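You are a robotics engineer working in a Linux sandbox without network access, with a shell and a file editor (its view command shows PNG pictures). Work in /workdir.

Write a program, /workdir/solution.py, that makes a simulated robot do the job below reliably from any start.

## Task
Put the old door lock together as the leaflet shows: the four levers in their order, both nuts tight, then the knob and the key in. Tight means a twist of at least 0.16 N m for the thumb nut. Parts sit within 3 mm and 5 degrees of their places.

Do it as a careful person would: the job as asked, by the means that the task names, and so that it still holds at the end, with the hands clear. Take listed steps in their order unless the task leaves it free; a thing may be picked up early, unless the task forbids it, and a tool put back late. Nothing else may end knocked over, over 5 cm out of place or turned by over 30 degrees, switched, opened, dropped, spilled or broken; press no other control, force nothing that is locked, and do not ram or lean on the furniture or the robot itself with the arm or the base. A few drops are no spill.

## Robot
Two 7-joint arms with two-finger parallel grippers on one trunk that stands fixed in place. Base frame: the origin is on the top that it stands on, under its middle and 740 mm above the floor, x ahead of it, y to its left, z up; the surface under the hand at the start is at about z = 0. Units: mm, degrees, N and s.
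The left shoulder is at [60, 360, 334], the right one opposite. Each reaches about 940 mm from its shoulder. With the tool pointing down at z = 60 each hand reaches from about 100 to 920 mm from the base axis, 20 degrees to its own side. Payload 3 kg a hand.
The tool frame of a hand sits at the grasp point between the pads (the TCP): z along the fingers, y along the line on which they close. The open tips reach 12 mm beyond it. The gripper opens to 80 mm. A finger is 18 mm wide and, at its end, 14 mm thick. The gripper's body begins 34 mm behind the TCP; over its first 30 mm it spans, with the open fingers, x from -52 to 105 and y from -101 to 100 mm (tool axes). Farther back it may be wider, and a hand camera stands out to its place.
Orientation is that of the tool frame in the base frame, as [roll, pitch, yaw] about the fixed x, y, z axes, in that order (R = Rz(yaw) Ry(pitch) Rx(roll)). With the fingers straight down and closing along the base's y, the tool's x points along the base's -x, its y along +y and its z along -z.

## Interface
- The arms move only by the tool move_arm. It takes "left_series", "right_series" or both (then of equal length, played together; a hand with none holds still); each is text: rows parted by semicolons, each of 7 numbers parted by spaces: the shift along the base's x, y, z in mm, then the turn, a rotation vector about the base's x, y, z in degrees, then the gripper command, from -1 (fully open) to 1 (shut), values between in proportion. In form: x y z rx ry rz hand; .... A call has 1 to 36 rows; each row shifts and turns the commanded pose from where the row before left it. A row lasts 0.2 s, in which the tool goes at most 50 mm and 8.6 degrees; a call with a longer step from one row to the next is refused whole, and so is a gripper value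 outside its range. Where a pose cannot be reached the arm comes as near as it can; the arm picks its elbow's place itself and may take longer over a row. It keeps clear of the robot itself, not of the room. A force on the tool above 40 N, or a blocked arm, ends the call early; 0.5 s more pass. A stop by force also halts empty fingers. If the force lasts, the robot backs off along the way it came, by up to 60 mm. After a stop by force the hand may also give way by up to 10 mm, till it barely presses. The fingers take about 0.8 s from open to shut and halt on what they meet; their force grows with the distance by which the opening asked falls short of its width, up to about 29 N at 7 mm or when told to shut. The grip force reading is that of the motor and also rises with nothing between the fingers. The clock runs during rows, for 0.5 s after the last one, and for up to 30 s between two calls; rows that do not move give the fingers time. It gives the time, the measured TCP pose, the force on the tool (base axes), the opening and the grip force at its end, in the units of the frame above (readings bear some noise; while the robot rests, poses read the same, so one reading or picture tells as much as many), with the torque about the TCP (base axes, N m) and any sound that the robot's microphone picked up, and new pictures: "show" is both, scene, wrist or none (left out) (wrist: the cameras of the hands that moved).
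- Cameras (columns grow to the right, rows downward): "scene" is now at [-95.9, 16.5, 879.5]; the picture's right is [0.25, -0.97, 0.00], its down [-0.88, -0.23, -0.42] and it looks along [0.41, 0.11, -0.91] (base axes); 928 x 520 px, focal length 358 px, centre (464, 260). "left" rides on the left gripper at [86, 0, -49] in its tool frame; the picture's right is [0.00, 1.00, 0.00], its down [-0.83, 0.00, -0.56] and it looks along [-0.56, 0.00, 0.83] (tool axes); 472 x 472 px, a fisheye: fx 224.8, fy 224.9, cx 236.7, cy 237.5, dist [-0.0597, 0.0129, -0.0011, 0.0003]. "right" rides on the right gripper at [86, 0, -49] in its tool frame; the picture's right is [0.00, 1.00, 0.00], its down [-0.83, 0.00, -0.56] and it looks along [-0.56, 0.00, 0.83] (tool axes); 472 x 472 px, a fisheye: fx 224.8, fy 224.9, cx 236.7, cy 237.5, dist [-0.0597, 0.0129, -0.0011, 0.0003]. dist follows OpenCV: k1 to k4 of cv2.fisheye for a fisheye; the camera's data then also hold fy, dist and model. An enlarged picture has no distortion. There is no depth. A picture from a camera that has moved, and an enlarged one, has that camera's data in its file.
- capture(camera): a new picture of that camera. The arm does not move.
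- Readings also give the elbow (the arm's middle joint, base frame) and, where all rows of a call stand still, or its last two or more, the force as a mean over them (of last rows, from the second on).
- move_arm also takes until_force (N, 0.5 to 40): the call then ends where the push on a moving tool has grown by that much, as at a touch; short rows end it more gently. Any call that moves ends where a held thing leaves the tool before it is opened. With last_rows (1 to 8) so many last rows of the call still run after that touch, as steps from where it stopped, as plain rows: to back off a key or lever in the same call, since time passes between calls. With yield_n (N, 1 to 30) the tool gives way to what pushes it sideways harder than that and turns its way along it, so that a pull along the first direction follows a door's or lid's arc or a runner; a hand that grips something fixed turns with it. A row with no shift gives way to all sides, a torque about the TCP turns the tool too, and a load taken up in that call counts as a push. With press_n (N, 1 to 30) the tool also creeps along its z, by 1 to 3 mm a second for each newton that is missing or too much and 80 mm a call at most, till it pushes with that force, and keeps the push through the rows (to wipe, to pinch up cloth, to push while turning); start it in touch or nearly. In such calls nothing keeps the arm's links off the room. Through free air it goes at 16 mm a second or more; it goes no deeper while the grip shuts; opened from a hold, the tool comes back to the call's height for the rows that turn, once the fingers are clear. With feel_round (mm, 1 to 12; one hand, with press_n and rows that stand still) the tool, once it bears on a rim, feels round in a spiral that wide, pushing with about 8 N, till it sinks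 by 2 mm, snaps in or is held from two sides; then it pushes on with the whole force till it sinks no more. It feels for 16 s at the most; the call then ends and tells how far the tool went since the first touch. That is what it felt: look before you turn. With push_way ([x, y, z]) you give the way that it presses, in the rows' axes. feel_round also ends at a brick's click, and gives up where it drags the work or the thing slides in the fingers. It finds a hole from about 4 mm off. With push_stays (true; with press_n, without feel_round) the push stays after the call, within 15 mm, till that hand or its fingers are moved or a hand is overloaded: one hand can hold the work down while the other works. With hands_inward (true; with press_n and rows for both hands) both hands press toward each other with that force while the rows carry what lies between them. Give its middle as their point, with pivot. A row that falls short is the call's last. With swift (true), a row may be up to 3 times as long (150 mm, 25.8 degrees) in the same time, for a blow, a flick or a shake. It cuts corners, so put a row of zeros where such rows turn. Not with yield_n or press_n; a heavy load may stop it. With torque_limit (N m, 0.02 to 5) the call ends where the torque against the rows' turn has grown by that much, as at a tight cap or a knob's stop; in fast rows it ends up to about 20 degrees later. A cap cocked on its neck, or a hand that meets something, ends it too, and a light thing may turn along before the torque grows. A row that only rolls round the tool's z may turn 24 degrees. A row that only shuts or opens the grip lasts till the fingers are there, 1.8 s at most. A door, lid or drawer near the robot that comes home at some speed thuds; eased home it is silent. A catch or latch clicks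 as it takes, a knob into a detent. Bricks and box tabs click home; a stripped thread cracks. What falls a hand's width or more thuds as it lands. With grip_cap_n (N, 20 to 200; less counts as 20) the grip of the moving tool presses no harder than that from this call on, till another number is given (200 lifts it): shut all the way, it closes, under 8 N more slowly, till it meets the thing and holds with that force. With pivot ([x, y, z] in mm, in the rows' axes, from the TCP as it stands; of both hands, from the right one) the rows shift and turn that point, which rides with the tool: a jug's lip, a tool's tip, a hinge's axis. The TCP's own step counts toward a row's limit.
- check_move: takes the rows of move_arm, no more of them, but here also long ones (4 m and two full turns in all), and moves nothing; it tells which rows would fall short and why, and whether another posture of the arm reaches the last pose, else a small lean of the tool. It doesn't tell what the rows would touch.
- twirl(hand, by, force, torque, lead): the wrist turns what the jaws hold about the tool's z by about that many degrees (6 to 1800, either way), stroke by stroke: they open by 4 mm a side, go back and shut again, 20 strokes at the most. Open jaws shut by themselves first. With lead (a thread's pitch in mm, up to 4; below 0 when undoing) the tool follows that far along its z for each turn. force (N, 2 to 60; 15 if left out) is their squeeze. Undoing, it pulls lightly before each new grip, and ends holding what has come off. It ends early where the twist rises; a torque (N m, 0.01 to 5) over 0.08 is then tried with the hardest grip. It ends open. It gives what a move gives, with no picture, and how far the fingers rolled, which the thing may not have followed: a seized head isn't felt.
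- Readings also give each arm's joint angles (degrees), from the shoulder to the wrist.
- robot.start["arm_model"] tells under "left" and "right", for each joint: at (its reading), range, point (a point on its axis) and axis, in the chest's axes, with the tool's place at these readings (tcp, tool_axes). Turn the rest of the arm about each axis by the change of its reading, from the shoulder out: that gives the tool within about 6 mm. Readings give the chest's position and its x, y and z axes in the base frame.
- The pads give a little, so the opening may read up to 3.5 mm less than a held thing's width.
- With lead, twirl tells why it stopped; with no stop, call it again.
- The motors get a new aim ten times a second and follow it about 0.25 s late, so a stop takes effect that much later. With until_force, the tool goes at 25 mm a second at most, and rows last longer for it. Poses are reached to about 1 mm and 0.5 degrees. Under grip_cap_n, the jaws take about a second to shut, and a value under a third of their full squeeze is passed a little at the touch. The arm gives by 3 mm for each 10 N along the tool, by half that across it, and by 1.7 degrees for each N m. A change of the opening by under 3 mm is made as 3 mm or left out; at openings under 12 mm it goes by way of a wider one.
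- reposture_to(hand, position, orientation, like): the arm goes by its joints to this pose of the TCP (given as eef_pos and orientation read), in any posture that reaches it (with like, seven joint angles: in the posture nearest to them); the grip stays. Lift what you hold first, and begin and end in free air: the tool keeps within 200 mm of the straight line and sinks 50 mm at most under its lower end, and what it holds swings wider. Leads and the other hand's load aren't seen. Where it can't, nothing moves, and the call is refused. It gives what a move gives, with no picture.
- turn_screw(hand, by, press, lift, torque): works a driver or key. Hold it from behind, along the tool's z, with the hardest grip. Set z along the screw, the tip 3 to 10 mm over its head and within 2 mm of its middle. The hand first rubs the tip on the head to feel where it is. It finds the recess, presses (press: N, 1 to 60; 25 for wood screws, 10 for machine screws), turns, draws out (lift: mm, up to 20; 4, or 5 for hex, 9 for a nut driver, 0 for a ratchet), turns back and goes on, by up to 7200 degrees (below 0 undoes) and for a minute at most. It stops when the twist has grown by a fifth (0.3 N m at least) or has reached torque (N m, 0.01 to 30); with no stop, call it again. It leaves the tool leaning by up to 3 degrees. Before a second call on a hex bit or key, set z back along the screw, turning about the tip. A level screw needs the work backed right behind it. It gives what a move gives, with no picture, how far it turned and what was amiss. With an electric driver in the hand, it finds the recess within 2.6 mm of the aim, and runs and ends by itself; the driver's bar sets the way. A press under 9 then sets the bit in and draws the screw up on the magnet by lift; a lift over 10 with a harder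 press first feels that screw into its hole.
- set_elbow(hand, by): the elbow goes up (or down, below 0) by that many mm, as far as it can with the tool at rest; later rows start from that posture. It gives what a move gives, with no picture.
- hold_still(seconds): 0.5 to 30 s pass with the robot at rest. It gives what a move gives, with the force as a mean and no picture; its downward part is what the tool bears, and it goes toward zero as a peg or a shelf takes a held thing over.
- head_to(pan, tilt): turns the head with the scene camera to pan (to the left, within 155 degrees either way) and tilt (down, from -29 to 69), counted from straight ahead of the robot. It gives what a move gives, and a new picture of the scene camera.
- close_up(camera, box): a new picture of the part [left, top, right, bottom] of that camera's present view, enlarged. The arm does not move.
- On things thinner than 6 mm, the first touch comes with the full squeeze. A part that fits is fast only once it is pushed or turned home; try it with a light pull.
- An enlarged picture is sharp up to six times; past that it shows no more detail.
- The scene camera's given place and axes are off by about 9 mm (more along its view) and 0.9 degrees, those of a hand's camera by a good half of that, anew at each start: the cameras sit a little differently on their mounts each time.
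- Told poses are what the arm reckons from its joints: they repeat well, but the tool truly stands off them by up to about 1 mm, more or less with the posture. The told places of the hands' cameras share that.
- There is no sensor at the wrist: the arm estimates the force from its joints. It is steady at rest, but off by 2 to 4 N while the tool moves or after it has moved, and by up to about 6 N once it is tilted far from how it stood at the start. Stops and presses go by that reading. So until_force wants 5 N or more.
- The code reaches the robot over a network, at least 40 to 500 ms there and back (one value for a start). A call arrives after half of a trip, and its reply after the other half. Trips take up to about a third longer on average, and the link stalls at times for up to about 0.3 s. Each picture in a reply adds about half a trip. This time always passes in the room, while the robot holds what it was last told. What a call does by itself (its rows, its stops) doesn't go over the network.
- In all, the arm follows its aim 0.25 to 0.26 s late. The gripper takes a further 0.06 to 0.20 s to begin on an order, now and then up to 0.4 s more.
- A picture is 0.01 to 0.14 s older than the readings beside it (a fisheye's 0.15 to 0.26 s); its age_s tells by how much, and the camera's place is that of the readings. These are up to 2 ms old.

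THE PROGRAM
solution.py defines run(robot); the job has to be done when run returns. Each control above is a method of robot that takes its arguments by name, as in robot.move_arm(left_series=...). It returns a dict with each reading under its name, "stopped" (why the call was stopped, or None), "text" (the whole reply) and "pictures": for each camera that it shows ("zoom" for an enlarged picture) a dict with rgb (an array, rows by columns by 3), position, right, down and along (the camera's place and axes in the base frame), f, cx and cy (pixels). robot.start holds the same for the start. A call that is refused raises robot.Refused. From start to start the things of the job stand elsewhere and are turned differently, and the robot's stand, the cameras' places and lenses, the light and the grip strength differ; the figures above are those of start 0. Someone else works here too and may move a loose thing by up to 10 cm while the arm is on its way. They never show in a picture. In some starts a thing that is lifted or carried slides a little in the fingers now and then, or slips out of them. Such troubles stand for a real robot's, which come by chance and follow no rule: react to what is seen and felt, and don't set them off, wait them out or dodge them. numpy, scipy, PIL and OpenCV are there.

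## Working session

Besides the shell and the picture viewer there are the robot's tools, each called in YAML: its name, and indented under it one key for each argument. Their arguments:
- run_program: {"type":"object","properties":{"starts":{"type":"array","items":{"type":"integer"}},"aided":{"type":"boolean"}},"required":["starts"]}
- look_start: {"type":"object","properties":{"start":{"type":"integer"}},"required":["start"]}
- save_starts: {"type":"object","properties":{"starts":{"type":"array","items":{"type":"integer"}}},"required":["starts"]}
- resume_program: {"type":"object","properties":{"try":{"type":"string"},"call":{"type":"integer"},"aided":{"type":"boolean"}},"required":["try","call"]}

Start 0 reads:
time_s: 0.0
left_eef_pos: [468.2, 518.2, 351.4]
left_orientation: [-180.0, 0.0, 179.9]
left_contact_force: [0.0, 0.0, 0.0]
left_wrist_torque: [0.0, 0.0, 0.0]
left_finger_gap: 80.0
left_gripper_force: 0.1
left_joint angles: [-19.3, -19.9, -1.8, 136.8, -0.7, 63.0, -20.7]
left_elbow: [31.0, 353.0, 658.8]
right_eef_pos: [478.6, 78.3, 272.2]
right_orientation: [180.0, 0.0, -180.0]
right_contact_force: [0.0, 0.0, 0.0]
right_wrist_torque: [0.0, 0.0, 0.0]
right_finger_gap: 80.0
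right_gripper_force: 0.1
right_joint angles: [42.2, 13.3, 4.4, 110.3, -1.2, 56.5, 47.1]
right_elbow: [169.0, -252.9, 623.0]
chest position: [-0.1, 0.1, 334.0]
chest axes: [[1.0, -0.0002, 0.0], [0.0002, 1.0, 0.0], [0.0, 0.0, 1.0]]
head pan, tilt: [14.4, 65.0]
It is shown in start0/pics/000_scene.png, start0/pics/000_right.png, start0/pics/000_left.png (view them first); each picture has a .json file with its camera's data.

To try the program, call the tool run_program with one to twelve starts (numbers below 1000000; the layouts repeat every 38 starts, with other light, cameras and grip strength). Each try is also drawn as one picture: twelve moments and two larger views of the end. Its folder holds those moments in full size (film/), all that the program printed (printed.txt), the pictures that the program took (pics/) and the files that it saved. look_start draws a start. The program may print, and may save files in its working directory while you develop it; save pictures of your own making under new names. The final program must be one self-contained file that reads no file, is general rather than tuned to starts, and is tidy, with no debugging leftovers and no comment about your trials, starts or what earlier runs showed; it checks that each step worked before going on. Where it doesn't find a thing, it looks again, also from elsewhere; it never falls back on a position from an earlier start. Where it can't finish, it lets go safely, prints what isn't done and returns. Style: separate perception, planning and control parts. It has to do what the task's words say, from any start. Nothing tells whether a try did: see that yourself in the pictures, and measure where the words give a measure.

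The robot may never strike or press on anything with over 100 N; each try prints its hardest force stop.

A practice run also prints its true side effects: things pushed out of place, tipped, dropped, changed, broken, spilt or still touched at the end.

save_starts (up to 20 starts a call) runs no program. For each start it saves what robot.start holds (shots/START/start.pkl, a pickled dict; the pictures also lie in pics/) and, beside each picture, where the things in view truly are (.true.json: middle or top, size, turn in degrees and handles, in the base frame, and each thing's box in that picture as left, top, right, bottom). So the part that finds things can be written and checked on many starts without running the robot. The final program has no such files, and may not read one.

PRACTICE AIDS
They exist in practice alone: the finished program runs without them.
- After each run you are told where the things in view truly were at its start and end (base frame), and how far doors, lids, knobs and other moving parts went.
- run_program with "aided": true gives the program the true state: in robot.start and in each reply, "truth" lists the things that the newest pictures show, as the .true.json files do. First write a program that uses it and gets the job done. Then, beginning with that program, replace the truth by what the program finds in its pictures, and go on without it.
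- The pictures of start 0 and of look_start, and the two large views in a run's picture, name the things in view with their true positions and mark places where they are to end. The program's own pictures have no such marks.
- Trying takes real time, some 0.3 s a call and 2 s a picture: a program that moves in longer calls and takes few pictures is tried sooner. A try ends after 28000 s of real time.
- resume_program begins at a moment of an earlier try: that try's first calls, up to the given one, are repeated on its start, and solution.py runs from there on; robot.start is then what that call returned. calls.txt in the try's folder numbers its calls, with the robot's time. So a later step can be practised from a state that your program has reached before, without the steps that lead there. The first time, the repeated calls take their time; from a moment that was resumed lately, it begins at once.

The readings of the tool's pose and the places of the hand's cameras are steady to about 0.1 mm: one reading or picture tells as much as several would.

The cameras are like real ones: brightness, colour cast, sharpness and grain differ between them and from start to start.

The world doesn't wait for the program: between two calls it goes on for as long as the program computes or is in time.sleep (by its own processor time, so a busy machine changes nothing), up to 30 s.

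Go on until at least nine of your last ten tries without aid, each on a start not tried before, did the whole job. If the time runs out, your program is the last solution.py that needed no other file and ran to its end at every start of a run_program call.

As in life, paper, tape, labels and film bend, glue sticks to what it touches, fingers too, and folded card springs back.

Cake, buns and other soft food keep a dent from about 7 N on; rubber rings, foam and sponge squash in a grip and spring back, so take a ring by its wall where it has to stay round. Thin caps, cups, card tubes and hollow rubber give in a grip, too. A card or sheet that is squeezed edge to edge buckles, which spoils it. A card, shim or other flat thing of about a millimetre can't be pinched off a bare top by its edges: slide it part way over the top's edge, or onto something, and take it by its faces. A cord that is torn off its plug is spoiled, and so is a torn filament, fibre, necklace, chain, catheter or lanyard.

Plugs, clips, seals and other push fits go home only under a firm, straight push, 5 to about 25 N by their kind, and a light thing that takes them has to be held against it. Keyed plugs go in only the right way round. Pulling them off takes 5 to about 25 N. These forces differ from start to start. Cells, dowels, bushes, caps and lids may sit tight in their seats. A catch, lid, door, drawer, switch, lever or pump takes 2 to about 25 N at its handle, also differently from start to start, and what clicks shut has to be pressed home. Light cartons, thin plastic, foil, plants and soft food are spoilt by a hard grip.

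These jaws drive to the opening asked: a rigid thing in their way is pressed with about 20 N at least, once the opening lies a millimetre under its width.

```bash
cd /workdir; ls -laR . | head -50; cat start0/pics/*.json; nproc; free -g; python3 -c "import cv2, numpy, scipy; print(cv2.__version__, numpy.__version__, scipy.__version__)"
```

```text
.:
total 16
drwxr-xr-x  4 agent agent 4096 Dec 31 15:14 .
drwxr-xr-x 22 root  root  4096 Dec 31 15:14 ..
drwxr-xr-x  2 agent agent 4096 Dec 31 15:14 pics
drwxr-xr-x  3 agent agent 4096 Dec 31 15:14 start0

./pics:
total 8
drwxr-xr-x 2 agent agent 4096 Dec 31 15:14 .
drwxr-xr-x 4 agent agent 4096 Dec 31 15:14 ..

./start0:
total 12
drwxr-xr-x 3 agent agent 4096 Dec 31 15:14 .
drwxr-xr-x 4 agent agent 4096 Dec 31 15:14 ..
drwxr-xr-x 2 agent agent 4096 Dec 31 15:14 pics

./start0/pics:
total 1196
drwxr-xr-x 2 agent agent   4096 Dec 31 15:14 .
drwxr-xr-x 3 agent agent   4096 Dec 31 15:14 ..
-rw-r--r-- 1 agent agent    271 Jan  1  1970 000_left.json
-rw-r--r-- 1 agent agent 291825 Jan  1  1970 000_left.png
-rw-r--r-- 1 agent agent    269 Jan  1  1970 000_right.json
-rw-r--r-- 1 agent agent 266117 Jan  1  1970 000_right.png
-rw-r--r-- 1 agent agent    193 Jan  1  1970 000_scene.json
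-rw-r--r-- 1 agent agent 640982 Jan  1  1970 000_scene.png
{"position": [382.7, 518.4, 401.2], "right": [0.0019, 1.0, -0.0005], "down": [0.8271, -0.0013, 0.5621], "along": [0.5621, -0.0015, -0.8271], "f": 224.8, "cx": 236.7, "cy": 237.5, "fy": 224.9, "dist": [-0.0597, 0.0129, -0.0011, 0.0003], "model": "fisheye", "age_s": 0.211}{"position": [391.9, 77.6, 321.3], "right": [-0.0002, 1.0, -0.0015], "down": [0.8275, 0.001, 0.5614], "along": [0.5614, -0.0012, -0.8275], "f": 224.8, "cx": 236.7, "cy": 237.5, "fy": 224.9, "dist": [-0.0597, 0.0129, -0.0011, 0.0003], "model": "fisheye", "age_s": 0.195}{"position": [-95.9, 16.5, 879.5], "right": [0.2493, -0.9684, 0.0], "down": [-0.8774, -0.2258, -0.4232], "along": [0.4099, 0.1055, -0.906], "f": 358.2, "cx": 464.0, "cy": 260.0, "age_s": 0.045}2
               total        used        free      shared  buff/cache   available
Mem:               3           0           3           0           0           3
Swap:              0           0           0
4.12.0 2.3.5 1.16.1
```

View /workdir/start0/pics/000_scene.png

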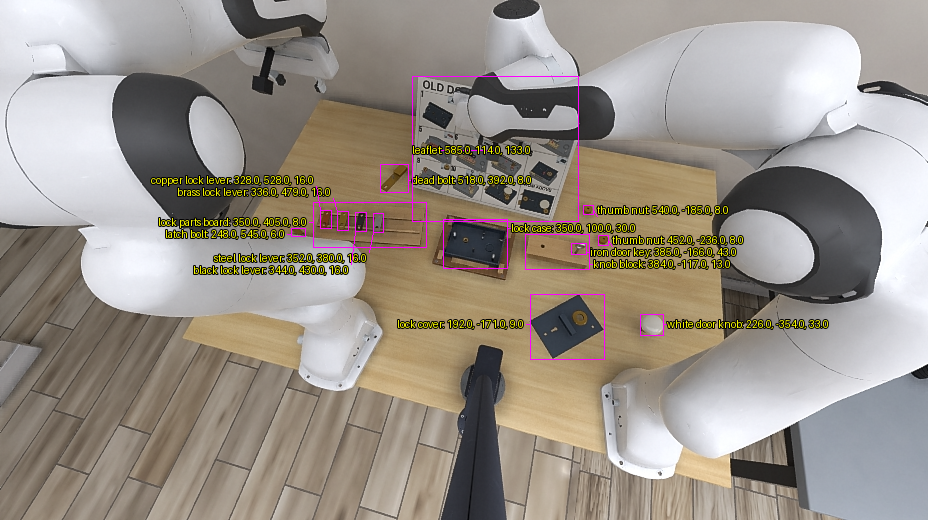

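View /workdir/start0/pics/000_right.png

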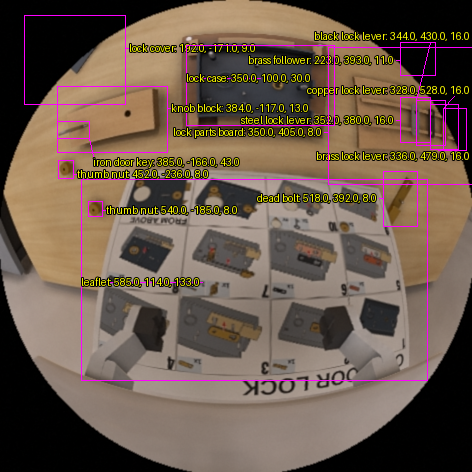

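View /workdir/start0/pics/000_left.png

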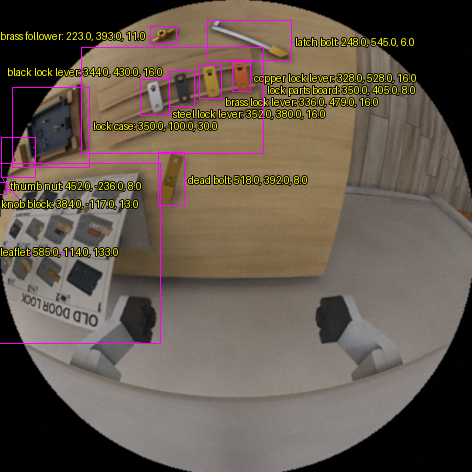

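save_starts:
  starts: [0,1,2,3,4,5,6,7,8,9,10,11,12,13,14,15,16,17,18,19]

```text
shots/0: start.pkl, pics/000_scene.true.json, pics/000_right.true.json, pics/000_left.true.json
shots/1: start.pkl, pics/000_scene.true.json, pics/000_right.true.json, pics/000_left.true.json
shots/2: start.pkl, pics/000_scene.true.json, pics/000_right.true.json, pics/000_left.true.json
shots/3: start.pkl, pics/000_scene.true.json, pics/000_right.true.json, pics/000_left.true.json
shots/4: start.pkl, pics/000_scene.true.json, pics/000_right.true.json, pics/000_left.true.json
shots/5: start.pkl, pics/000_scene.true.json, pics/000_right.true.json, pics/000_left.true.json
shots/6: start.pkl, pics/000_scene.true.json, pics/000_right.true.json, pics/000_left.true.json
shots/7: start.pkl, pics/000_scene.true.json, pics/000_right.true.json, pics/000_left.true.json
shots/8: start.pkl, pics/000_scene.true.json, pics/000_right.true.json, pics/000_left.true.json
shots/9: start.pkl, pics/000_scene.true.json, pics/000_right.true.json, pics/000_left.true.json
shots/10: start.pkl, pics/000_scene.true.json, pics/000_right.true.json, pics/000_left.true.json
shots/11: start.pkl, pics/000_scene.true.json, pics/000_right.true.json, pics/000_left.true.json
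shots/12: start.pkl, pics/000_scene.true.json, pics/000_right.true.json, pics/000_left.true.json
shots/13: start.pkl, pics/000_scene.true.json, pics/000_right.true.json, pics/000_left.true.json
shots/14: start.pkl, pics/000_scene.true.json, pics/000_right.true.json, pics/000_left.true.json
shots/15: start.pkl, pics/000_scene.true.json, pics/000_right.true.json, pics/000_left.true.json
shots/16: start.pkl, pics/000_scene.true.json, pics/000_right.true.json, pics/000_left.true.json
shots/17: start.pkl, pics/000_scene.true.json, pics/000_right.true.json, pics/000_left.true.json
shots/18: start.pkl, pics/000_scene.true.json, pics/000_right.true.json, pics/000_left.true.json
shots/19: start.pkl, pics/000_scene.true.json, pics/000_right.true.json, pics/000_left.true.json
```

look_start:
  start: 1

```text
time_s: 0.0
left_eef_pos: [362.9, 486.5, 324.8]
left_orientation: [180.0, 0.0, -180.0]
left_contact_force: [0.0, 0.0, 0.0]
left_wrist_torque: [0.0, 0.0, 0.0]
left_finger_gap: 80.1
left_gripper_force: 0.0
left_joint angles: [-21.5, -40.1, -1.1, 156.5, -0.8, 63.5, -22.0]
left_elbow: [-70.9, 309.9, 628.9]
right_eef_pos: [610.0, 11.3, 285.4]
right_orientation: [179.9, 0.1, 179.9]
right_contact_force: [0.0, 0.0, 0.0]
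right_wrist_torque: [0.0, 0.0, 0.0]
right_finger_gap: 80.1
right_gripper_force: 0.1
right_joint angles: [29.7, 22.4, 5.1, 95.0, -2.1, 62.6, 35.5]
right_elbow: [227.2, -256.9, 595.1]
chest position: [0.0, -0.0, 334.0]
chest axes: [[1.0, -0.0002, 0.0], [0.0002, 1.0, 0.0], [0.0, 0.0, 1.0]]
head pan, tilt: [18.4, 65.9]
pictures: runs/002_start1/pics/000_scene.png, runs/002_start1/pics/000_right.png, runs/002_start1/pics/000_left.png
```

```bash
cd /workdir; ls -R shots/0; python3 -c "
import json,pickle
for c in ['scene','right','left']:
    print(c)
    d=json.load(open(f'shots/0/pics/000_{c}.true.json'))
    if isinstance(d,list):
        for t in d: print(t)
    else: print(json.dumps(d)[:6000])
s=pickle.load(open('shots/0/start.pkl','rb'))
for k,v in s.items():
    if k=='pictures':
        for c,p in v.items(): print(c,{a:(b if a!='rgb' else b.shape) for a,b in p.items()})
    else: print(k,repr(v))
"
```

```text
shots/0:
pics
start.pkl

shots/0/pics:
000_left.json
000_left.png
000_left.true.json
000_right.json
000_right.png
000_right.true.json
000_scene.json
000_scene.png
000_scene.true.json
scene
{"time_s": 0.0, "things": [{"name": "dead bolt", "centre": [518.0, 392.0, 8.0], "size": [100.0, 26.0, 16.0], "yaw": 159.0, "tilt": 0, "foot_top_z": [0.0, 17.0], "box": [380, 164, 408, 192]}, {"name": "brass lock lever", "centre": [336.0, 479.0, 16.0], "size": [58.0, 20.0, 2.0], "yaw": 9.0, "tilt": 0, "foot_top_z": [15.0, 18.0], "box": [337, 211, 348, 230]}, {"name": "steel lock lever", "centre": [352.0, 380.0, 16.0], "size": [58.0, 20.0, 2.0], "yaw": 9.0, "tilt": 0, "foot_top_z": [15.0, 18.0], "box": [373, 213, 383, 232]}, {"name": "copper lock lever", "centre": [328.0, 528.0, 16.0], "size": [58.0, 20.0, 2.0], "yaw": 9.0, "tilt": 0, "foot_top_z": [15.0, 18.0], "box": [320,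 210, 331, 228]}, {"name": "black lock lever", "centre": [344.0, 430.0, 16.0], "size": [58.0, 20.0, 2.0], "yaw": 9.0, "tilt": 0, "foot_top_z": [15.0, 18.0], "box": [355, 212, 366, 231]}, {"name": "latch bolt", "centre": [248.0, 545.0, 6.0], "size": [143.0, 24.0, 12.0], "yaw": -116.0, "tilt": 0, "foot_top_z": [0.0, 12.0], "box": [291, 228, 305, 236]}, {"name": "brass follower", "centre": [223.0, 393.0, 11.0], "size": [18.0, 44.0, 21.0], "yaw": 26.0, "tilt": 0, "foot_top_z": [0.0, 21.0]}, {"name": "lock cover", "centre": [192.0, -171.0, 9.0], "size": [150.0, 105.0, 18.0], "yaw": -48.0, "tilt": 0, "foot_top_z": [0.0, 18.0], "box": [530, 294, 604, 359]}, {"name": "white door knob", "centre": [226.0, -354.0, 33.0], "size": [49.0, 49.0, 65.0], "yaw": -177.0, "tilt": 0, "foot_top_z": [0.0, 65.0], "box": [640, 314, 663, 335]}, {"name": "iron door key", "centre": [385.0, -166.0, 43.0], "size": [29.0, 8.0, 77.0], "yaw": -89.0, "tilt": 0, "foot_top_z": [5.0, 82.0], "box": [571, 243, 586, 254]}, {"name": "thumb nut", "centre": [452.0, -236.0, 8.0], "size": [25.0, 25.0, 15.0], "yaw": 122.0, "tilt": 0, "foot_top_z": [0.0, 15.0], "box": [598, 235, 608, 245]}, {"name": "thumb nut", "centre": [540.0, -185.0, 8.0], "size": [25.0, 25.0, 15.0], "yaw": 87.0, "tilt": 0, "foot_top_z": [0.0, 15.0], "box": [583, 205, 593, 214]}, {"name": "leaflet", "centre": [585.0, 114.0, 133.0], "size": [420.0, 193.0, 265.0], "yaw": -93.0, "tilt": 0, "foot_top_z": [0.0, 265.0], "box": [412, 76, 578, 221]}, {"name": "lock case", "centre": [350.0, 100.0, 30.0], "size": [150.0, 105.0, 37.0], "yaw": -90.0, "tilt": 0, "foot_top_z": [12.0, 49.0], "box": [443, 219, 507, 268]}, {"name": "knob block", "centre": [384.0, -117.0, 13.0], "size": [160.0, 60.0, 25.0], "yaw": -89.0, "tilt": 0, "foot_top_z": [0.0, 25.0], "box":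 [525, 234, 589, 269]}, {"name": "lock parts board", "centre": [350.0, 405.0, 8.0], "size": [300.0, 120.0, 15.0], "yaw": -81.0, "tilt": 0, "foot_top_z": [0.0, 15.0], "box": [313, 202, 426, 247]}]}
right
{"time_s": 0.0, "things": [{"name": "dead bolt", "centre": [518.0, 392.0, 8.0], "size": [100.0, 26.0, 16.0], "yaw": 159.0, "tilt": 0, "foot_top_z": [0.0, 17.0], "box": [383, 171, 417, 226]}, {"name": "brass lock lever", "centre": [336.0, 479.0, 16.0], "size": [58.0, 20.0, 2.0], "yaw": 9.0, "tilt": 0, "foot_top_z": [15.0, 18.0], "box": [430, 104, 458, 149]}, {"name": "steel lock lever", "centre": [352.0, 380.0, 16.0], "size": [58.0, 20.0, 2.0], "yaw": 9.0, "tilt": 0, "foot_top_z": [15.0, 18.0], "box": [400, 97, 430, 142]}, {"name": "copper lock lever", "centre": [328.0, 528.0, 16.0], "size": [58.0, 20.0, 2.0], "yaw": 9.0, "tilt": 0, "foot_top_z": [15.0, 18.0], "box": [443, 108, 466, 150]}, {"name": "black lock lever", "centre": [344.0, 430.0, 16.0], "size": [58.0, 20.0, 2.0], "yaw": 9.0, "tilt": 0, "foot_top_z": [15.0, 18.0], "box": [416, 100, 445, 145]}, {"name": "latch bolt", "centre": [248.0, 545.0, 6.0], "size": [143.0, 24.0, 12.0], "yaw": -116.0, "tilt": 0, "foot_top_z": [0.0, 12.0]}, {"name": "brass follower", "centre": [223.0, 393.0, 11.0], "size": [18.0, 44.0, 21.0], "yaw": 26.0, "tilt": 0, "foot_top_z": [0.0, 21.0], "box": [400, 42, 435, 75]}, {"name": "lock cover", "centre": [192.0, -171.0, 9.0], "size": [150.0, 105.0, 18.0], "yaw": -48.0, "tilt": 0, "foot_top_z": [0.0, 18.0], "box": [24, 15, 125, 104]}, {"name": "white door knob", "centre": [226.0, -354.0, 33.0], "size": [49.0, 49.0, 65.0], "yaw": -177.0, "tilt": 0, "foot_top_z": [0.0, 65.0]}, {"name": "iron door key", "centre": [385.0, -166.0, 43.0], "size": [29.0, 8.0, 77.0], "yaw": -89.0, "tilt": 0, "foot_top_z":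 [5.0, 82.0], "box": [57, 121, 89, 138]}, {"name": "thumb nut", "centre": [452.0, -236.0, 8.0], "size": [25.0, 25.0, 15.0], "yaw": 122.0, "tilt": 0, "foot_top_z": [0.0, 15.0], "box": [58, 160, 73, 178]}, {"name": "thumb nut", "centre": [540.0, -185.0, 8.0], "size": [25.0, 25.0, 15.0], "yaw": 87.0, "tilt": 0, "foot_top_z": [0.0, 15.0], "box": [88, 201, 102, 216]}, {"name": "leaflet", "centre": [585.0, 114.0, 133.0], "size": [420.0, 193.0, 265.0], "yaw": -93.0, "tilt": 0, "foot_top_z": [0.0, 265.0], "box": [81, 179, 427, 380]}, {"name": "lock case", "centre": [350.0, 100.0, 30.0], "size": [150.0, 105.0, 37.0], "yaw": -90.0, "tilt": 0, "foot_top_z": [12.0, 49.0], "box": [186, 45, 334, 125]}, {"name": "knob block", "centre": [384.0, -117.0, 13.0], "size": [160.0, 60.0, 25.0], "yaw": -89.0, "tilt": 0, "foot_top_z": [0.0, 25.0], "box": [57, 86, 167, 152]}, {"name": "lock parts board", "centre": [350.0, 405.0, 8.0], "size": [300.0, 120.0, 15.0], "yaw": -81.0, "tilt": 0, "foot_top_z": [0.0, 15.0], "box": [328, 47, 473, 184]}]}
left
{"time_s": 0.0, "things": [{"name": "dead bolt", "centre": [518.0, 392.0, 8.0], "size": [100.0, 26.0, 16.0], "yaw": 159.0, "tilt": 0, "foot_top_z": [0.0, 17.0], "box": [158, 152, 184, 205]}, {"name": "brass lock lever", "centre": [336.0, 479.0, 16.0], "size": [58.0, 20.0, 2.0], "yaw": 9.0, "tilt": 0, "foot_top_z": [15.0, 18.0], "box": [199, 65, 221, 98]}, {"name": "steel lock lever", "centre": [352.0, 380.0, 16.0], "size": [58.0, 20.0, 2.0], "yaw": 9.0, "tilt": 0, "foot_top_z": [15.0, 18.0], "box": [140, 79, 169, 115]}, {"name": "copper lock lever", "centre": [328.0, 528.0, 16.0], "size": [58.0, 20.0, 2.0], "yaw": 9.0, "tilt": 0, "foot_top_z": [15.0, 18.0], "box": [232, 61, 250, 91]}, {"name": "black lock lever", "centre": [344.0, 430.0, 16.0], "size":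 [58.0, 20.0, 2.0], "yaw": 9.0, "tilt": 0, "foot_top_z": [15.0, 18.0], "box": [169, 71, 194, 106]}, {"name": "latch bolt", "centre": [248.0, 545.0, 6.0], "size": [143.0, 24.0, 12.0], "yaw": -116.0, "tilt": 0, "foot_top_z": [0.0, 12.0], "box": [207, 20, 291, 60]}, {"name": "brass follower", "centre": [223.0, 393.0, 11.0], "size": [18.0, 44.0, 21.0], "yaw": 26.0, "tilt": 0, "foot_top_z": [0.0, 21.0], "box": [150, 26, 176, 43]}, {"name": "lock cover", "centre": [192.0, -171.0, 9.0], "size": [150.0, 105.0, 18.0], "yaw": -48.0, "tilt": 0, "foot_top_z": [0.0, 18.0]}, {"name": "white door knob", "centre": [226.0, -354.0, 33.0], "size": [49.0, 49.0, 65.0], "yaw": -177.0, "tilt": 0, "foot_top_z": [0.0, 65.0]}, {"name": "iron door key", "centre": [385.0, -166.0, 43.0], "size": [29.0, 8.0, 77.0], "yaw": -89.0, "tilt": 0, "foot_top_z": [5.0, 82.0]}, {"name": "thumb nut", "centre": [452.0, -236.0, 8.0], "size": [25.0, 25.0, 15.0], "yaw": 122.0, "tilt": 0, "foot_top_z": [0.0, 15.0], "box": [-1, 182, 6, 194]}, {"name": "thumb nut", "centre": [540.0, -185.0, 8.0], "size": [25.0, 25.0, 15.0], "yaw": 87.0, "tilt": 0, "foot_top_z": [0.0, 15.0]}, {"name": "leaflet", "centre": [585.0, 114.0, 133.0], "size": [420.0, 193.0, 265.0], "yaw": -93.0, "tilt": 0, "foot_top_z": [0.0, 265.0], "box": [-1, 163, 160, 343]}, {"name": "lock case", "centre": [350.0, 100.0, 30.0], "size": [150.0, 105.0, 37.0], "yaw": -90.0, "tilt": 0, "foot_top_z": [12.0, 49.0], "box": [12, 87, 89, 167]}, {"name": "knob block", "centre": [384.0, -117.0, 13.0], "size": [160.0, 60.0, 25.0], "yaw": -89.0, "tilt": 0, "foot_top_z": [0.0, 25.0], "box": [1, 137, 35, 177]}, {"name": "lock parts board", "centre": [350.0, 405.0, 8.0], "size": [300.0, 120.0, 15.0], "yaw": -81.0, "tilt": 0, "foot_top_z": [0.0, 15.0], "box": [81, 47, 263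, 153]}]}
stopped None
text 'time_s: 0.0\nleft_eef_pos: [468.2, 518.2, 351.4]\nleft_orientation: [-180.0, 0.0, 179.9]\nleft_contact_force: [0.0, 0.0, 0.0]\nleft_wrist_torque: [0.0, 0.0, 0.0]\nleft_finger_gap: 80.0\nleft_gripper_force: 0.1\nleft_joint angles: [-19.3, -19.9, -1.8, 136.8, -0.7, 63.0, -20.7]\nleft_elbow: [31.0, 353.0, 658.8]\nright_eef_pos: [478.6, 78.3, 272.2]\nright_orientation: [180.0, 0.0, -180.0]\nright_contact_force: [0.0, 0.0, 0.0]\nright_wrist_torque: [0.0, 0.0, 0.0]\nright_finger_gap: 80.0\nright_gripper_force: 0.1\nright_joint angles: [42.2, 13.3, 4.4, 110.3, -1.2, 56.5, 47.1]\nright_elbow: [169.0, -252.9, 623.0]\nchest position: [-0.1, 0.1, 334.0]\nchest axes: [[1.0, -0.0002, 0.0], [0.0002, 1.0, 0.0], [0.0, 0.0, 1.0]]\nhead pan, tilt: [14.4, 65.0]'
time_s 0.0
left_eef_pos [468.2, 518.2, 351.4]
left_orientation [-180.0, 0.0, 179.9]
left_contact_force [0.0, 0.0, 0.0]
left_wrist_torque [0.0, 0.0, 0.0]
left_finger_gap 80.0
left_gripper_force 0.1
left_joint angles [-19.3, -19.9, -1.8, 136.8, -0.7, 63.0, -20.7]
left_elbow [31.0, 353.0, 658.8]
right_eef_pos [478.6, 78.3, 272.2]
right_orientation [180.0, 0.0, -180.0]
right_contact_force [0.0, 0.0, 0.0]
right_wrist_torque [0.0, 0.0, 0.0]
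right_finger_gap 80.0
right_gripper_force 0.1
right_joint angles [42.2, 13.3, 4.4, 110.3, -1.2, 56.5, 47.1]
right_elbow [169.0, -252.9, 623.0]
chest position [-0.1, 0.1, 334.0]
chest axes [[1.0, -0.0002, 0.0], [0.0002, 1.0, 0.0], [0.0, 0.0, 1.0]]
head pan, tilt [14.4, 65.0]
scene {'position': array([-95.9,  16.5, 879.5]), 'right': array([ 0.2493, -0.9684,  0.    ]), 'down': array([-0.8774, -0.2258, -0.4232]), 'along': array([ 0.4099,  0.1055, -0.906 ]), 'f': 358.2, 'cx': 464.0, 'cy': 260.0, 'age_s': 0.045, 'rgb': (520, 928, 3)}
right {'position': array([391.9,  77.6, 321.3]), 'right': array([-2.0e-04,  1.0e+00, -1.5e-03]), 'down': array([0.8275, 0.001 , 0.5614]), 'along': array([ 0.5614, -0.0012, -0.8275]), 'f': 224.8, 'cx': 236.7, 'cy': 237.5, 'fy': 224.9, 'dist': array([-0.0597,  0.0129, -0.0011,  0.0003]), 'model': 'fisheye', 'age_s': 0.195, 'rgb': (472, 472, 3)}
left {'position': array([382.7, 518.4, 401.2]), 'right': array([ 1.9e-03,  1.0e+00, -5.0e-04]), 'down': array([ 0.8271, -0.0013,  0.5621]), 'along': array([ 0.5621, -0.0015, -0.8271]), 'f': 224.8, 'cx': 236.7, 'cy': 237.5, 'fy': 224.9, 'dist': array([-0.0597,  0.0129, -0.0011,  0.0003]), 'model': 'fisheye', 'age_s': 0.211, 'rgb': (472, 472, 3)}
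arm_model {'left': {'at': [-19.28, -19.88, -1.76, 136.85, -0.68, 62.98, -20.72], 'range': [[-164.0, 164.0], [-99.0, 99.0], [-164.0, 164.0], [6.0, 174.0], [-164.0, 164.0], [-33.0, 179.0], [-209.0, 119.0]], 'point': [[60.0, 360.0, 0.0], [60.0, 360.0, 0.0], [-41.4, 324.5, 297.2], [30.9, 352.5, 325.2], [385.9, 487.2, 224.6], [385.9, 487.2, 224.6], [468.3, 518.2, 117.6]], 'axis': [[0.0, 0.0, -1.0], [-0.3302, 0.9439, 0.0], [0.3209, 0.1123, -0.9404], [-0.3572, 0.934, -0.0104], [-0.8341, -0.314, 0.4536], [-0.3522, 0.9359, 0.0001], [-0.0006, -0.0004, 1.0]], 'slides': [False, False, False, False, False, False, False], 'tcp': [468.4, 518.2, 17.6], 'tool_axes': [[-1.0, 0.0017, -0.0006], [0.0017, 1.0, 0.0004], [0.0006, 0.0004, -1.0]]}, 'right': {'at': [42.21, 13.27, 4.38, 110.26, -1.21, 56.55, 47.13], 'range': [[-164.0, 164.0], [-99.0, 99.0], [-164.0, 164.0], [6.0, 174.0], [-164.0, 164.0], [-33.0, 179.0], [-209.0, 119.0]], 'point': [[60.0, -360.0, 0.0], [60.0, -360.0, 0.0], [113.7, -311.3, 307.6], [168.8, -252.8, 288.7], [418.9, 14.1, 145.6], [418.9, 14.1, 145.6], [478.7, 78.6, 38.6]], 'axis': [[0.0, 0.0, 1.0], [-0.6719, 0.7406, 0.0], [0.17, 0.1543, 0.9733], [-0.725, 0.6885, 0.0175], [0.5673, 0.6113, -0.5518], [-0.7331, 0.6802, -0.0001], [-0.0004, -0.0005, -1.0]], 'slides': [False, False, False, False, False, False, False], 'tcp': [478.6, 78.5, -61.5], 'tool_axes': [[-1.0, -0.0003, 0.0004], [-0.0003, 1.0, -0.0005], [-0.0004, -0.0005, -1.0]]}}
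```

View /workdir/runs/002_start1/pics/000_scene.png

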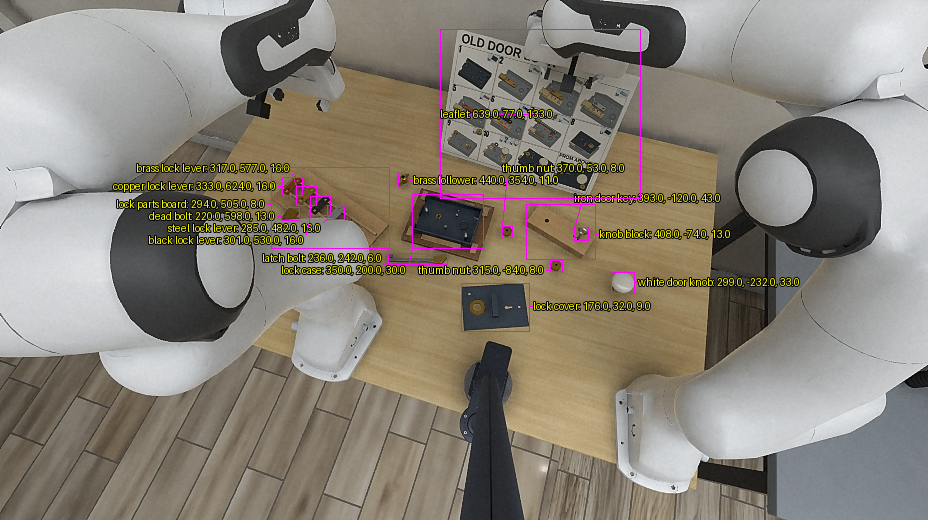

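save_starts:
  starts: [20,21,22,23,24,25,26,27,28,29,30,31,32,33,34,35,36,37]

```text
shots/20: start.pkl, pics/000_scene.true.json, pics/000_right.true.json, pics/000_left.true.json
shots/21: start.pkl, pics/000_scene.true.json, pics/000_right.true.json, pics/000_left.true.json
shots/22: start.pkl, pics/000_scene.true.json, pics/000_right.true.json, pics/000_left.true.json
shots/23: start.pkl, pics/000_scene.true.json, pics/000_right.true.json, pics/000_left.true.json
shots/24: start.pkl, pics/000_scene.true.json, pics/000_right.true.json, pics/000_left.true.json
shots/25: start.pkl, pics/000_scene.true.json, pics/000_right.true.json, pics/000_left.true.json
shots/26: start.pkl, pics/000_scene.true.json, pics/000_right.true.json, pics/000_left.true.json
shots/27: start.pkl, pics/000_scene.true.json, pics/000_right.true.json, pics/000_left.true.json
shots/28: start.pkl, pics/000_scene.true.json, pics/000_right.true.json, pics/000_left.true.json
shots/29: start.pkl, pics/000_scene.true.json, pics/000_right.true.json, pics/000_left.true.json
shots/30: start.pkl, pics/000_scene.true.json, pics/000_right.true.json, pics/000_left.true.json
shots/31: start.pkl, pics/000_scene.true.json, pics/000_right.true.json, pics/000_left.true.json
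shots/32: start.pkl, pics/000_scene.true.json, pics/000_right.true.json, pics/000_left.true.json
shots/33: start.pkl, pics/000_scene.true.json, pics/000_right.true.json, pics/000_left.true.json
shots/34: start.pkl, pics/000_scene.true.json, pics/000_right.true.json, pics/000_left.true.json
shots/35: start.pkl, pics/000_scene.true.json, pics/000_right.true.json, pics/000_left.true.json
shots/36: start.pkl, pics/000_scene.true.json, pics/000_right.true.json, pics/000_left.true.json
shots/37: start.pkl, pics/000_scene.true.json, pics/000_right.true.json, pics/000_left.true.json
```

```bash
cd /workdir; cat > tab.py <<'E'
import json,pickle,collections
names=collections.OrderedDict()
S={}
for s in range(38):
    T={}
    try:
      for c in ['scene','right','left']:
        for t in json.load(open(f'shots/{s}/pics/000_{c}.true.json'))['things']:
            T[(t['name'],tuple(t['centre']))]=t
    except FileNotFoundError: continue
    S[s]=T
    for (n,c),t in T.items(): names.setdefault(n,[]).append((s,t))
for n,l in names.items():
    print('==',n,len(l), set(tuple(t['size']) for s,t in l), set(tuple(t['foot_top_z']) for s,t in l), set(t['tilt'] for s,t in l))
    print(' '.join(f"{s}:({t['centre'][0]:.0f},{t['centre'][1]:.0f},{t['yaw']:.0f})" for s,t in l))
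E
python3 tab.py
```

```text
== dead bolt 38 {(100.0, 26.0, 16.0)} {(0.0, 30.0), (0.0, 42.0), (0.0, 51.0), (8.0, 25.0), (3.0, 37.0), (0.0, 17.0), (0.0, 20.0), (5.0, 43.0), (0.0, 32.0), (1.0, 39.0), (15.0, 32.0), (1.0, 45.0), (18.0, 34.0), (14.0, 36.0), (0.0, 22.0), (0.0, 28.0), (0.0, 25.0), (8.0, 38.0), (0.0, 43.0), (0.0, 21.0), (17.0, 34.0)} {0, 2, 3, 4, 5, 7, 8, 10, 12, 15, 16, 21}
0:(518,392,159) 1:(220,598,168) 2:(468,405,165) 3:(304,68,-164) 4:(189,-23,-19) 5:(375,358,95) 6:(327,338,-171) 7:(175,-158,177) 8:(173,193,-104) 9:(358,234,138) 10:(216,-194,-142) 11:(327,74,-169) 12:(391,402,-174) 13:(297,355,-48) 14:(372,393,-53) 15:(238,191,-160) 16:(225,87,40) 17:(202,290,-167) 18:(287,283,-5) 19:(499,318,-164) 20:(224,205,-38) 21:(201,3,-78) 22:(180,62,129) 23:(470,342,129) 24:(287,399,129) 25:(311,254,123) 26:(259,-231,140) 27:(332,173,73) 28:(447,224,-177) 29:(449,333,60) 30:(254,458,93) 31:(376,401,136) 32:(173,-6,-109) 33:(481,256,72) 34:(327,-244,100) 35:(225,-174,61) 36:(383,334,142) 37:(210,-137,53)
== brass lock lever 38 {(58.0, 20.0, 2.0)} {(15.0, 18.0)} {0, 1}
0:(336,479,9) 1:(317,577,-19) 2:(283,397,11) 3:(319,189,9) 4:(240,195,-2) 5:(268,452,-17) 6:(249,436,18) 7:(243,280,9) 8:(229,235,9) 9:(325,293,-15) 10:(257,256,-16) 11:(278,173,5) 12:(345,422,8) 13:(283,256,1) 14:(295,353,-22) 15:(257,373,-5) 16:(376,298,-1) 17:(217,242,3) 18:(263,288,19) 19:(316,447,-17) 20:(361,454,-5) 21:(386,260,7) 22:(343,304,-6) 23:(367,364,-16) 24:(269,360,-6) 25:(275,268,-2) 26:(312,332,3) 27:(396,380,-23) 28:(244,296,-5) 29:(279,334,-5) 30:(331,400,2) 31:(326,579,8) 32:(388,345,-8) 33:(333,282,0) 34:(221,281,7) 35:(344,359,-6) 36:(314,389,5) 37:(318,397,5)
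== steel lock lever 38 {(58.0, 20.0, 2.0)} {(15.0, 18.0)} {0}
0:(352,380,9) 1:(285,482,-19) 2:(302,299,11) 3:(336,91,9) 4:(236,95,-2) 5:(239,356,-17) 6:(279,341,18) 7:(258,181,9) 8:(246,136,10) 9:(298,197,-15) 10:(230,160,-16) 11:(288,73,5) 12:(359,323,8) 13:(285,156,1) 14:(258,260,-22) 15:(247,274,-5) 16:(374,198,-1) 17:(222,143,3) 18:(296,194,19) 19:(286,352,-17) 20:(351,354,-5) 21:(398,161,7) 22:(332,204,-6) 23:(340,268,-16) 24:(258,260,-6) 25:(271,168,-2) 26:(318,232,3) 27:(357,287,-23) 28:(235,197,-5) 29:(272,234,-5) 30:(334,300,2) 31:(340,480,8) 32:(375,246,-8) 33:(332,181,0) 34:(233,182,7) 35:(335,259,-6) 36:(324,289,6) 37:(327,298,5)
== copper lock lever 37 {(58.0, 20.0, 2.0)} {(15.0, 18.0)} {0}
0:(328,528,9) 1:(333,624,-19) 2:(274,446,11) 3:(311,239,9) 4:(242,245,-2) 5:(283,499,-17) 6:(233,484,18) 7:(235,330,9) 8:(221,284,10) 9:(338,342,-15) 10:(271,304,-16) 11:(274,223,5) 12:(338,471,8) 13:(282,306,1) 14:(314,399,-22) 15:(263,423,-4) 16:(377,348,-1) 18:(246,336,19) 19:(331,495,-17) 20:(365,503,-5) 21:(381,309,8) 22:(348,353,-6) 23:(381,412,-16) 24:(274,409,-6) 25:(276,318,-2) 26:(309,382,3) 27:(415,426,-23) 28:(248,346,-5) 29:(283,384,-5) 30:(330,450,2) 31:(319,629,8) 32:(395,394,-8) 33:(333,332,0) 34:(215,331,7) 35:(349,409,-6) 36:(309,439,6) 37:(313,447,5)
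== black lock lever 38 {(58.0, 20.0, 2.0)} {(15.0, 18.0), (14.0, 22.0)} {0, 5}
0:(344,430,9) 1:(301,530,-19) 2:(293,348,11) 3:(328,140,9) 4:(238,145,-2) 5:(253,404,-17) 6:(264,389,18) 7:(250,231,9) 8:(238,186,10) 9:(310,246,-16) 10:(243,208,-16) 11:(283,123,5) 12:(352,372,8) 13:(285,207,1) 14:(277,307,-22) 15:(252,323,-5) 16:(375,248,-1) 17:(222,194,3) 18:(279,241,19) 19:(301,399,-17) 20:(355,404,-5) 21:(392,211,6) 22:(338,254,-6) 23:(353,316,-16) 24:(264,310,-6) 25:(273,218,-2) 26:(315,282,3) 27:(376,333,-23) 28:(239,246,-5) 29:(275,284,-5) 30:(333,350,2) 31:(333,530,8) 32:(381,295,-8) 33:(335,233,-3) 34:(227,231,7) 35:(339,310,-6) 36:(306,353,-31) 37:(322,348,5)
== latch bolt 38 {(143.0, 24.0, 12.0)} {(15.0, 27.0), (-8.0, 35.0), (-1.0, 29.0), (-2.0, 35.0), (-2.0, 32.0), (0.0, 23.0), (0.0, 29.0), (8.0, 36.0), (0.0, 38.0), (-4.0, 22.0), (1.0, 36.0), (-1.0, 22.0), (-1.0, 31.0), (-1.0, 34.0), (8.0, 20.0), (0.0, 22.0), (0.0, 34.0), (2.0, 31.0), (18.0, 30.0), (0.0, 12.0)} {0, 4, 5, 6, 165, 8, 9, 10, 11, 93, 24, 90, 29}
0:(248,545,-116) 1:(236,242,106) 2:(214,479,-56) 3:(230,185,-44) 4:(339,101,-18) 5:(254,415,-117) 6:(165,520,113) 7:(290,83,-129) 8:(305,402,-135) 9:(277,327,-104) 10:(225,390,133) 11:(365,253,158) 12:(182,186,-78) 13:(293,190,-84) 14:(341,220,40) 15:(329,444,-138) 16:(497,337,-179) 17:(119,175,14) 18:(264,52,-14) 19:(172,2,137) 20:(289,400,49) 21:(376,266,-66) 22:(286,188,111) 23:(188,37,-121) 24:(523,265,178) 25:(234,128,-44) 26:(214,-11,-111) 27:(294,399,162) 28:(425,-36,-88) 29:(299,257,-109) 30:(376,353,63) 31:(293,676,99) 32:(286,145,81) 33:(364,211,160) 34:(334,65,-152) 35:(274,285,6) 36:(289,196,40) 37:(260,226,-32)
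== brass follower 38 {(18.0, 44.0, 21.0)} {(0.0, 21.0)} {0}
0:(223,393,26) 1:(440,354,-103) 2:(243,85,65) 3:(486,-110,41) 4:(373,6,-54) 5:(424,248,-145) 6:(188,78,-139) 7:(409,71,-180) 8:(480,163,-122) 9:(336,-238,-130) 10:(368,60,-173) 11:(483,-287,116) 12:(453,70,140) 13:(472,-24,-60) 14:(513,327,176) 15:(447,-135,-102) 16:(437,-219,80) 17:(467,-75,-141) 18:(482,-46,-138) 19:(255,15,19) 20:(451,-13,42) 21:(332,390,-100) 22:(447,-253,123) 23:(204,221,152) 24:(440,140,-106) 25:(423,132,-111) 26:(123,37,-94) 27:(197,14,120) 28:(106,-29,2) 29:(467,-54,170) 30:(215,179,-10) 31:(195,225,162) 32:(542,207,-47) 33:(96,53,-4) 34:(392,273,-138) 35:(217,73,-155) 36:(206,-56,132) 37:(450,214,-31)
== lock cover 36 {(150.0, 105.0, 18.0)} {(0.0, 18.0)} {0}
0:(192,-171,-48) 1:(176,32,111) 2:(78,-182,-172) 3:(127,-533,79) 4:(262,-422,-37) 5:(173,-172,-27) 6:(162,-172,118) 7:(264,-330,146) 9:(184,-558,-176) 10:(280,-332,-24) 11:(168,-526,-174) 12:(130,-189,30) 13:(241,-360,-48) 14:(324,-276,-88) 15:(182,-220,-118) 16:(241,-298,-170) 17:(316,-361,-83) 18:(297,-279,82) 19:(136,-113,-73) 20:(300,-177,-97) 21:(160,-103,-107) 22:(261,-379,-12) 23:(252,-327,-110) 24:(279,-224,88) 26:(227,-321,108) 27:(179,-194,-138) 28:(209,-364,-173) 29:(211,-257,165) 30:(161,35,97) 31:(85,142,-6) 32:(181,-246,-175) 33:(151,-497,11) 34:(264,-402,-9) 35:(153,-188,112) 36:(169,-209,36) 37:(210,-258,16)
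== white door knob 38 {(49.0, 49.0, 65.0)} {(0.0, 65.0), (-26.0, 58.0)} {0, 70}
0:(226,-354,-177) 1:(299,-232,147) 2:(442,-266,-15) 3:(203,-221,-42) 4:(630,-335,-178) 5:(388,-118,86) 6:(406,-73,-135) 7:(335,-503,36) 8:(251,-431,-180) 9:(141,-231,-25) 10:(410,-533,89) 11:(213,-312,-88) 12:(148,34,105) 13:(627,-386,-125) 14:(91,-228,-140) 15:(468,-233,157) 16:(511,-389,-157) 17:(167,-175,-47) 18:(322,-464,122) 19:(440,-149,-43) 20:(118,-64,139) 21:(361,-216,9) 22:(181,-73,-136) 23:(476,-474,-110) 24:(84,-148,5) 25:(263,-270,122) 26:(529,-344,-98) 27:(205,-339,-142) 28:(458,-526,148) 29:(418,-468,143) 30:(295,-416,-132) 31:(519,-90,63) 32:(435,-208,102) 33:(355,-437,-3) 34:(217,-158,157) 35:(324,-187,-82) 36:(331,-219,-14) 37:(362,-447,21)
== iron door key 38 {(29.0, 8.0, 77.0)} {(5.0, 82.0)} {0}
0:(385,-166,-89) 1:(393,-120,-108) 2:(340,-238,-76) 3:(330,-540,-109) 4:(415,-501,-94) 5:(333,-255,-105) 6:(404,-254,-114) 7:(451,-389,-71) 8:(408,-402,-98) 9:(235,-391,-98) 10:(422,-410,-101) 11:(455,-462,-88) 12:(420,-229,-65) 13:(438,-338,-104) 14:(471,-246,-102) 15:(364,-317,-64) 16:(418,-383,-75) 17:(426,-370,-95) 18:(417,-325,-117) 19:(418,-289,-82) 20:(441,-236,-88) 21:(440,-402,-73) 22:(447,-441,-72) 23:(409,-329,-84) 24:(464,-281,-85) 25:(364,-396,-122) 26:(392,-350,-84) 27:(481,-317,-101) 28:(364,-351,-102) 29:(527,-352,-93) 30:(300,-321,-106) 31:(321,-66,-105) 32:(366,-397,-94) 33:(308,-417,-86) 34:(407,-396,-84) 35:(450,-258,-85) 36:(463,-305,-64) 37:(373,-297,-121)
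== thumb nut 73 {(25.0, 25.0, 15.0)} {(0.0, 15.0)} {0}
0:(452,-236,122) 0:(540,-185,87) 1:(315,-84,-14) 1:(370,53,-77) 2:(207,-173,-50) 2:(159,56,14) 3:(432,-646,8) 3:(516,-444,97) 4:(320,-587,80) 4:(116,-257,-90) 5:(37,-224,3) 5:(166,-18,-165) 6:(284,-388,-96) 6:(233,-48,-148) 7:(422,-470,-61) 8:(284,-253,21) 8:(127,-129,172) 9:(378,-151,-116) 9:(41,-477,-109) 10:(339,-220,136) 10:(236,-532,69) 11:(489,-527,100) 11:(330,-383,179) 12:(253,-223,-141) 12:(322,-381,149) 13:(230,-139,-74) 14:(199,61,47) 14:(259,-419,-124) 15:(557,-352,-15) 15:(269,-480,83) 16:(501,-507,-89) 17:(551,-428,72) 17:(391,-487,157) 18:(197,-202,52) 18:(197,-386,131) 19:(303,-164,20) 19:(275,-253,50) 20:(229,88,71) 20:(328,-369,-58) 21:(210,-232,94) 21:(331,-348,-130) 22:(428,-518,97) 22:(297,-254,147) 23:(455,-166,-60) 23:(275,-183,55) 24:(146,-223,83) 24:(471,-60,29) 25:(194,-221,-166) 25:(418,-474,-143) 26:(462,-380,155) 26:(164,-73,-57) 27:(392,-263,171) 27:(412,-175,73) 28:(520,-419,-35) 28:(303,-595,96) 29:(219,-95,-69) 29:(342,-298,-144) 30:(375,-153,38) 30:(458,-231,155) 31:(125,-92,175) 31:(587,-64,134) 32:(329,-218,133) 32:(600,-327,-159) 33:(180,-104,-102) 33:(362,-255,68) 34:(392,-466,117) 34:(525,-434,-140) 35:(291,-326,116) 35:(232,-453,-24) 36:(482,-58,35) 36:(294,-136,26) 37:(542,-353,-50) 37:(571,-269,18)
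== leaflet 38 {(420.0, 193.0, 265.0)} {(0.0, 265.0)} {0}
0:(585,114,-93) 1:(639,77,-94) 2:(614,82,-99) 3:(636,-193,-90) 4:(616,-70,-94) 5:(544,-54,-79) 6:(580,137,-92) 7:(613,-106,-92) 8:(585,-127,-88) 9:(543,-18,-90) 10:(616,-193,-84) 11:(631,-240,-89) 12:(601,92,-86) 13:(641,-111,-89) 14:(653,-25,-93) 15:(634,-58,-94) 16:(601,-104,-94) 17:(621,-27,-94) 18:(621,-113,-91) 19:(620,-22,-100) 20:(617,-19,-81) 21:(617,-23,-85) 22:(613,-72,-93) 23:(603,-10,-92) 24:(634,-30,-84) 25:(620,-152,-90) 26:(602,43,-92) 27:(634,63,-96) 28:(595,-59,-94) 29:(627,6,-92) 30:(644,-62,-85) 31:(611,328,-96) 32:(602,-53,-86) 33:(550,-195,-90) 34:(559,4,-81) 35:(605,-96,-91) 36:(658,12,-88) 37:(635,33,-96)
== lock case 38 {(150.0, 105.0, 37.0)} {(12.0, 49.0)} {0}
0:(350,100,-90) 1:(350,200,-90) 2:(350,50,-90) 3:(350,-200,-90) 4:(350,-150,-90) 5:(300,50,-90) 6:(350,50,-90) 7:(350,-100,-90) 8:(350,-100,-90) 9:(250,-100,-90) 10:(350,-100,-90) 11:(350,-200,-90) 12:(300,50,-90) 13:(350,-100,-90) 14:(350,0,-90) 15:(350,0,-90) 16:(350,-100,-90) 17:(350,-100,-90) 18:(350,-100,-90) 19:(350,50,-90) 20:(350,50,-90) 21:(350,-100,-90) 22:(350,-100,-90) 23:(350,-50,-90) 24:(350,0,-90) 25:(350,-100,-90) 26:(350,-50,-90) 27:(350,0,-90) 28:(300,-100,-90) 29:(350,-50,-90) 30:(350,0,-90) 31:(350,200,-90) 32:(350,-50,-90) 33:(350,-100,-90) 34:(350,-100,-90) 35:(350,0,-90) 36:(350,0,-90) 37:(350,0,-90)
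== knob block 36 {(160.0, 60.0, 25.0)} {(0.0, 25.0)} {0}
0:(384,-117,-89) 1:(408,-74,-108) 2:(329,-191,-76) 3:(346,-494,-109) 4:(418,-453,-94) 6:(424,-210,-114) 7:(436,-343,-71) 8:(415,-355,-98) 9:(242,-343,-98) 10:(431,-363,-101) 11:(453,-414,-88) 12:(400,-185,-65) 13:(449,-290,-104) 14:(481,-198,-102) 15:(343,-274,-64) 16:(406,-336,-75) 17:(429,-322,-95) 18:(439,-282,-117) 19:(411,-241,-82) 20:(439,-188,-88) 21:(426,-355,-73) 22:(433,-394,-72) 23:(404,-281,-84) 24:(459,-233,-85) 25:(390,-355,-122) 26:(387,-302,-84) 27:(490,-270,-101) 28:(374,-303,-102) 29:(529,-303,-93) 31:(333,-19,-105) 32:(369,-349,-94) 33:(305,-369,-86) 34:(402,-348,-84) 35:(445,-210,-85) 36:(442,-261,-64) 37:(398,-255,-121)
== lock parts board 34 {(300.0, 120.0, 15.0)} {(0.0, 15.0)} {0}
0:(350,405,-81) 1:(294,505,-109) 2:(299,324,-79) 3:(334,116,-81) 4:(239,120,-92) 5:(248,379,-107) 6:(273,365,-72) 8:(244,161,-80) 11:(287,98,-85) 12:(358,348,-82) 13:(287,181,-89) 14:(269,283,-112) 15:(252,298,-95) 16:(377,223,-91) 17:(223,168,-87) 18:(289,218,-71) 19:(296,375,-107) 20:(355,378,-95) 21:(397,186,-83) 22:(337,229,-96) 23:(348,292,-106) 24:(263,285,-96) 26:(319,257,-87) 27:(368,310,-113) 28:(239,221,-95) 29:(276,259,-95) 30:(336,325,-88) 31:(338,505,-82) 32:(380,270,-98) 33:(335,207,-90) 34:(232,207,-83) 35:(338,285,-96) 36:(324,314,-84) 37:(326,323,-85)
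```

```bash
cd /workdir; cat > solution.py <<'E'
import numpy as np
from PIL import Image
def run(robot):
    s=robot.start
    def save(r,name,cam='zoom'):
        Image.fromarray(r['pictures'][cam]['rgb']).save(name+'.png')
        print(name,{k:(v if k!='rgb' else v.shape) for k,v in r['pictures'][cam].items()})
    p=np.array(s['right_eef_pos']); d=(np.array([400,-450,380])-p)/12
    q=np.array(s['left_eef_pos']); e=(np.array([450,600,400])-q)/12
    r=robot.move_arm(right_series=';'.join(['%f %f %f 0 0 0 -1'%tuple(d)]*12),left_series=';'.join(['%f %f %f 0 0 0 -1'%tuple(e)]*12),show='both')
    print(r['text'])
    print(r.keys())
    r=robot.close_up(camera='scene',box=[405,70,585,230]); save(r,'leaf'); print(r['text'])
    for i,b in enumerate([[410,75,500,150],[490,85,580,160],[410,140,500,215],[480,150,570,225],[430,210,520,280],[310,195,430,255],[520,200,620,280],[520,290,670,365]]):
        r=robot.close_up(camera='scene',box=b); save(r,'z%d'%i)
E
```

```text
(no output)
```

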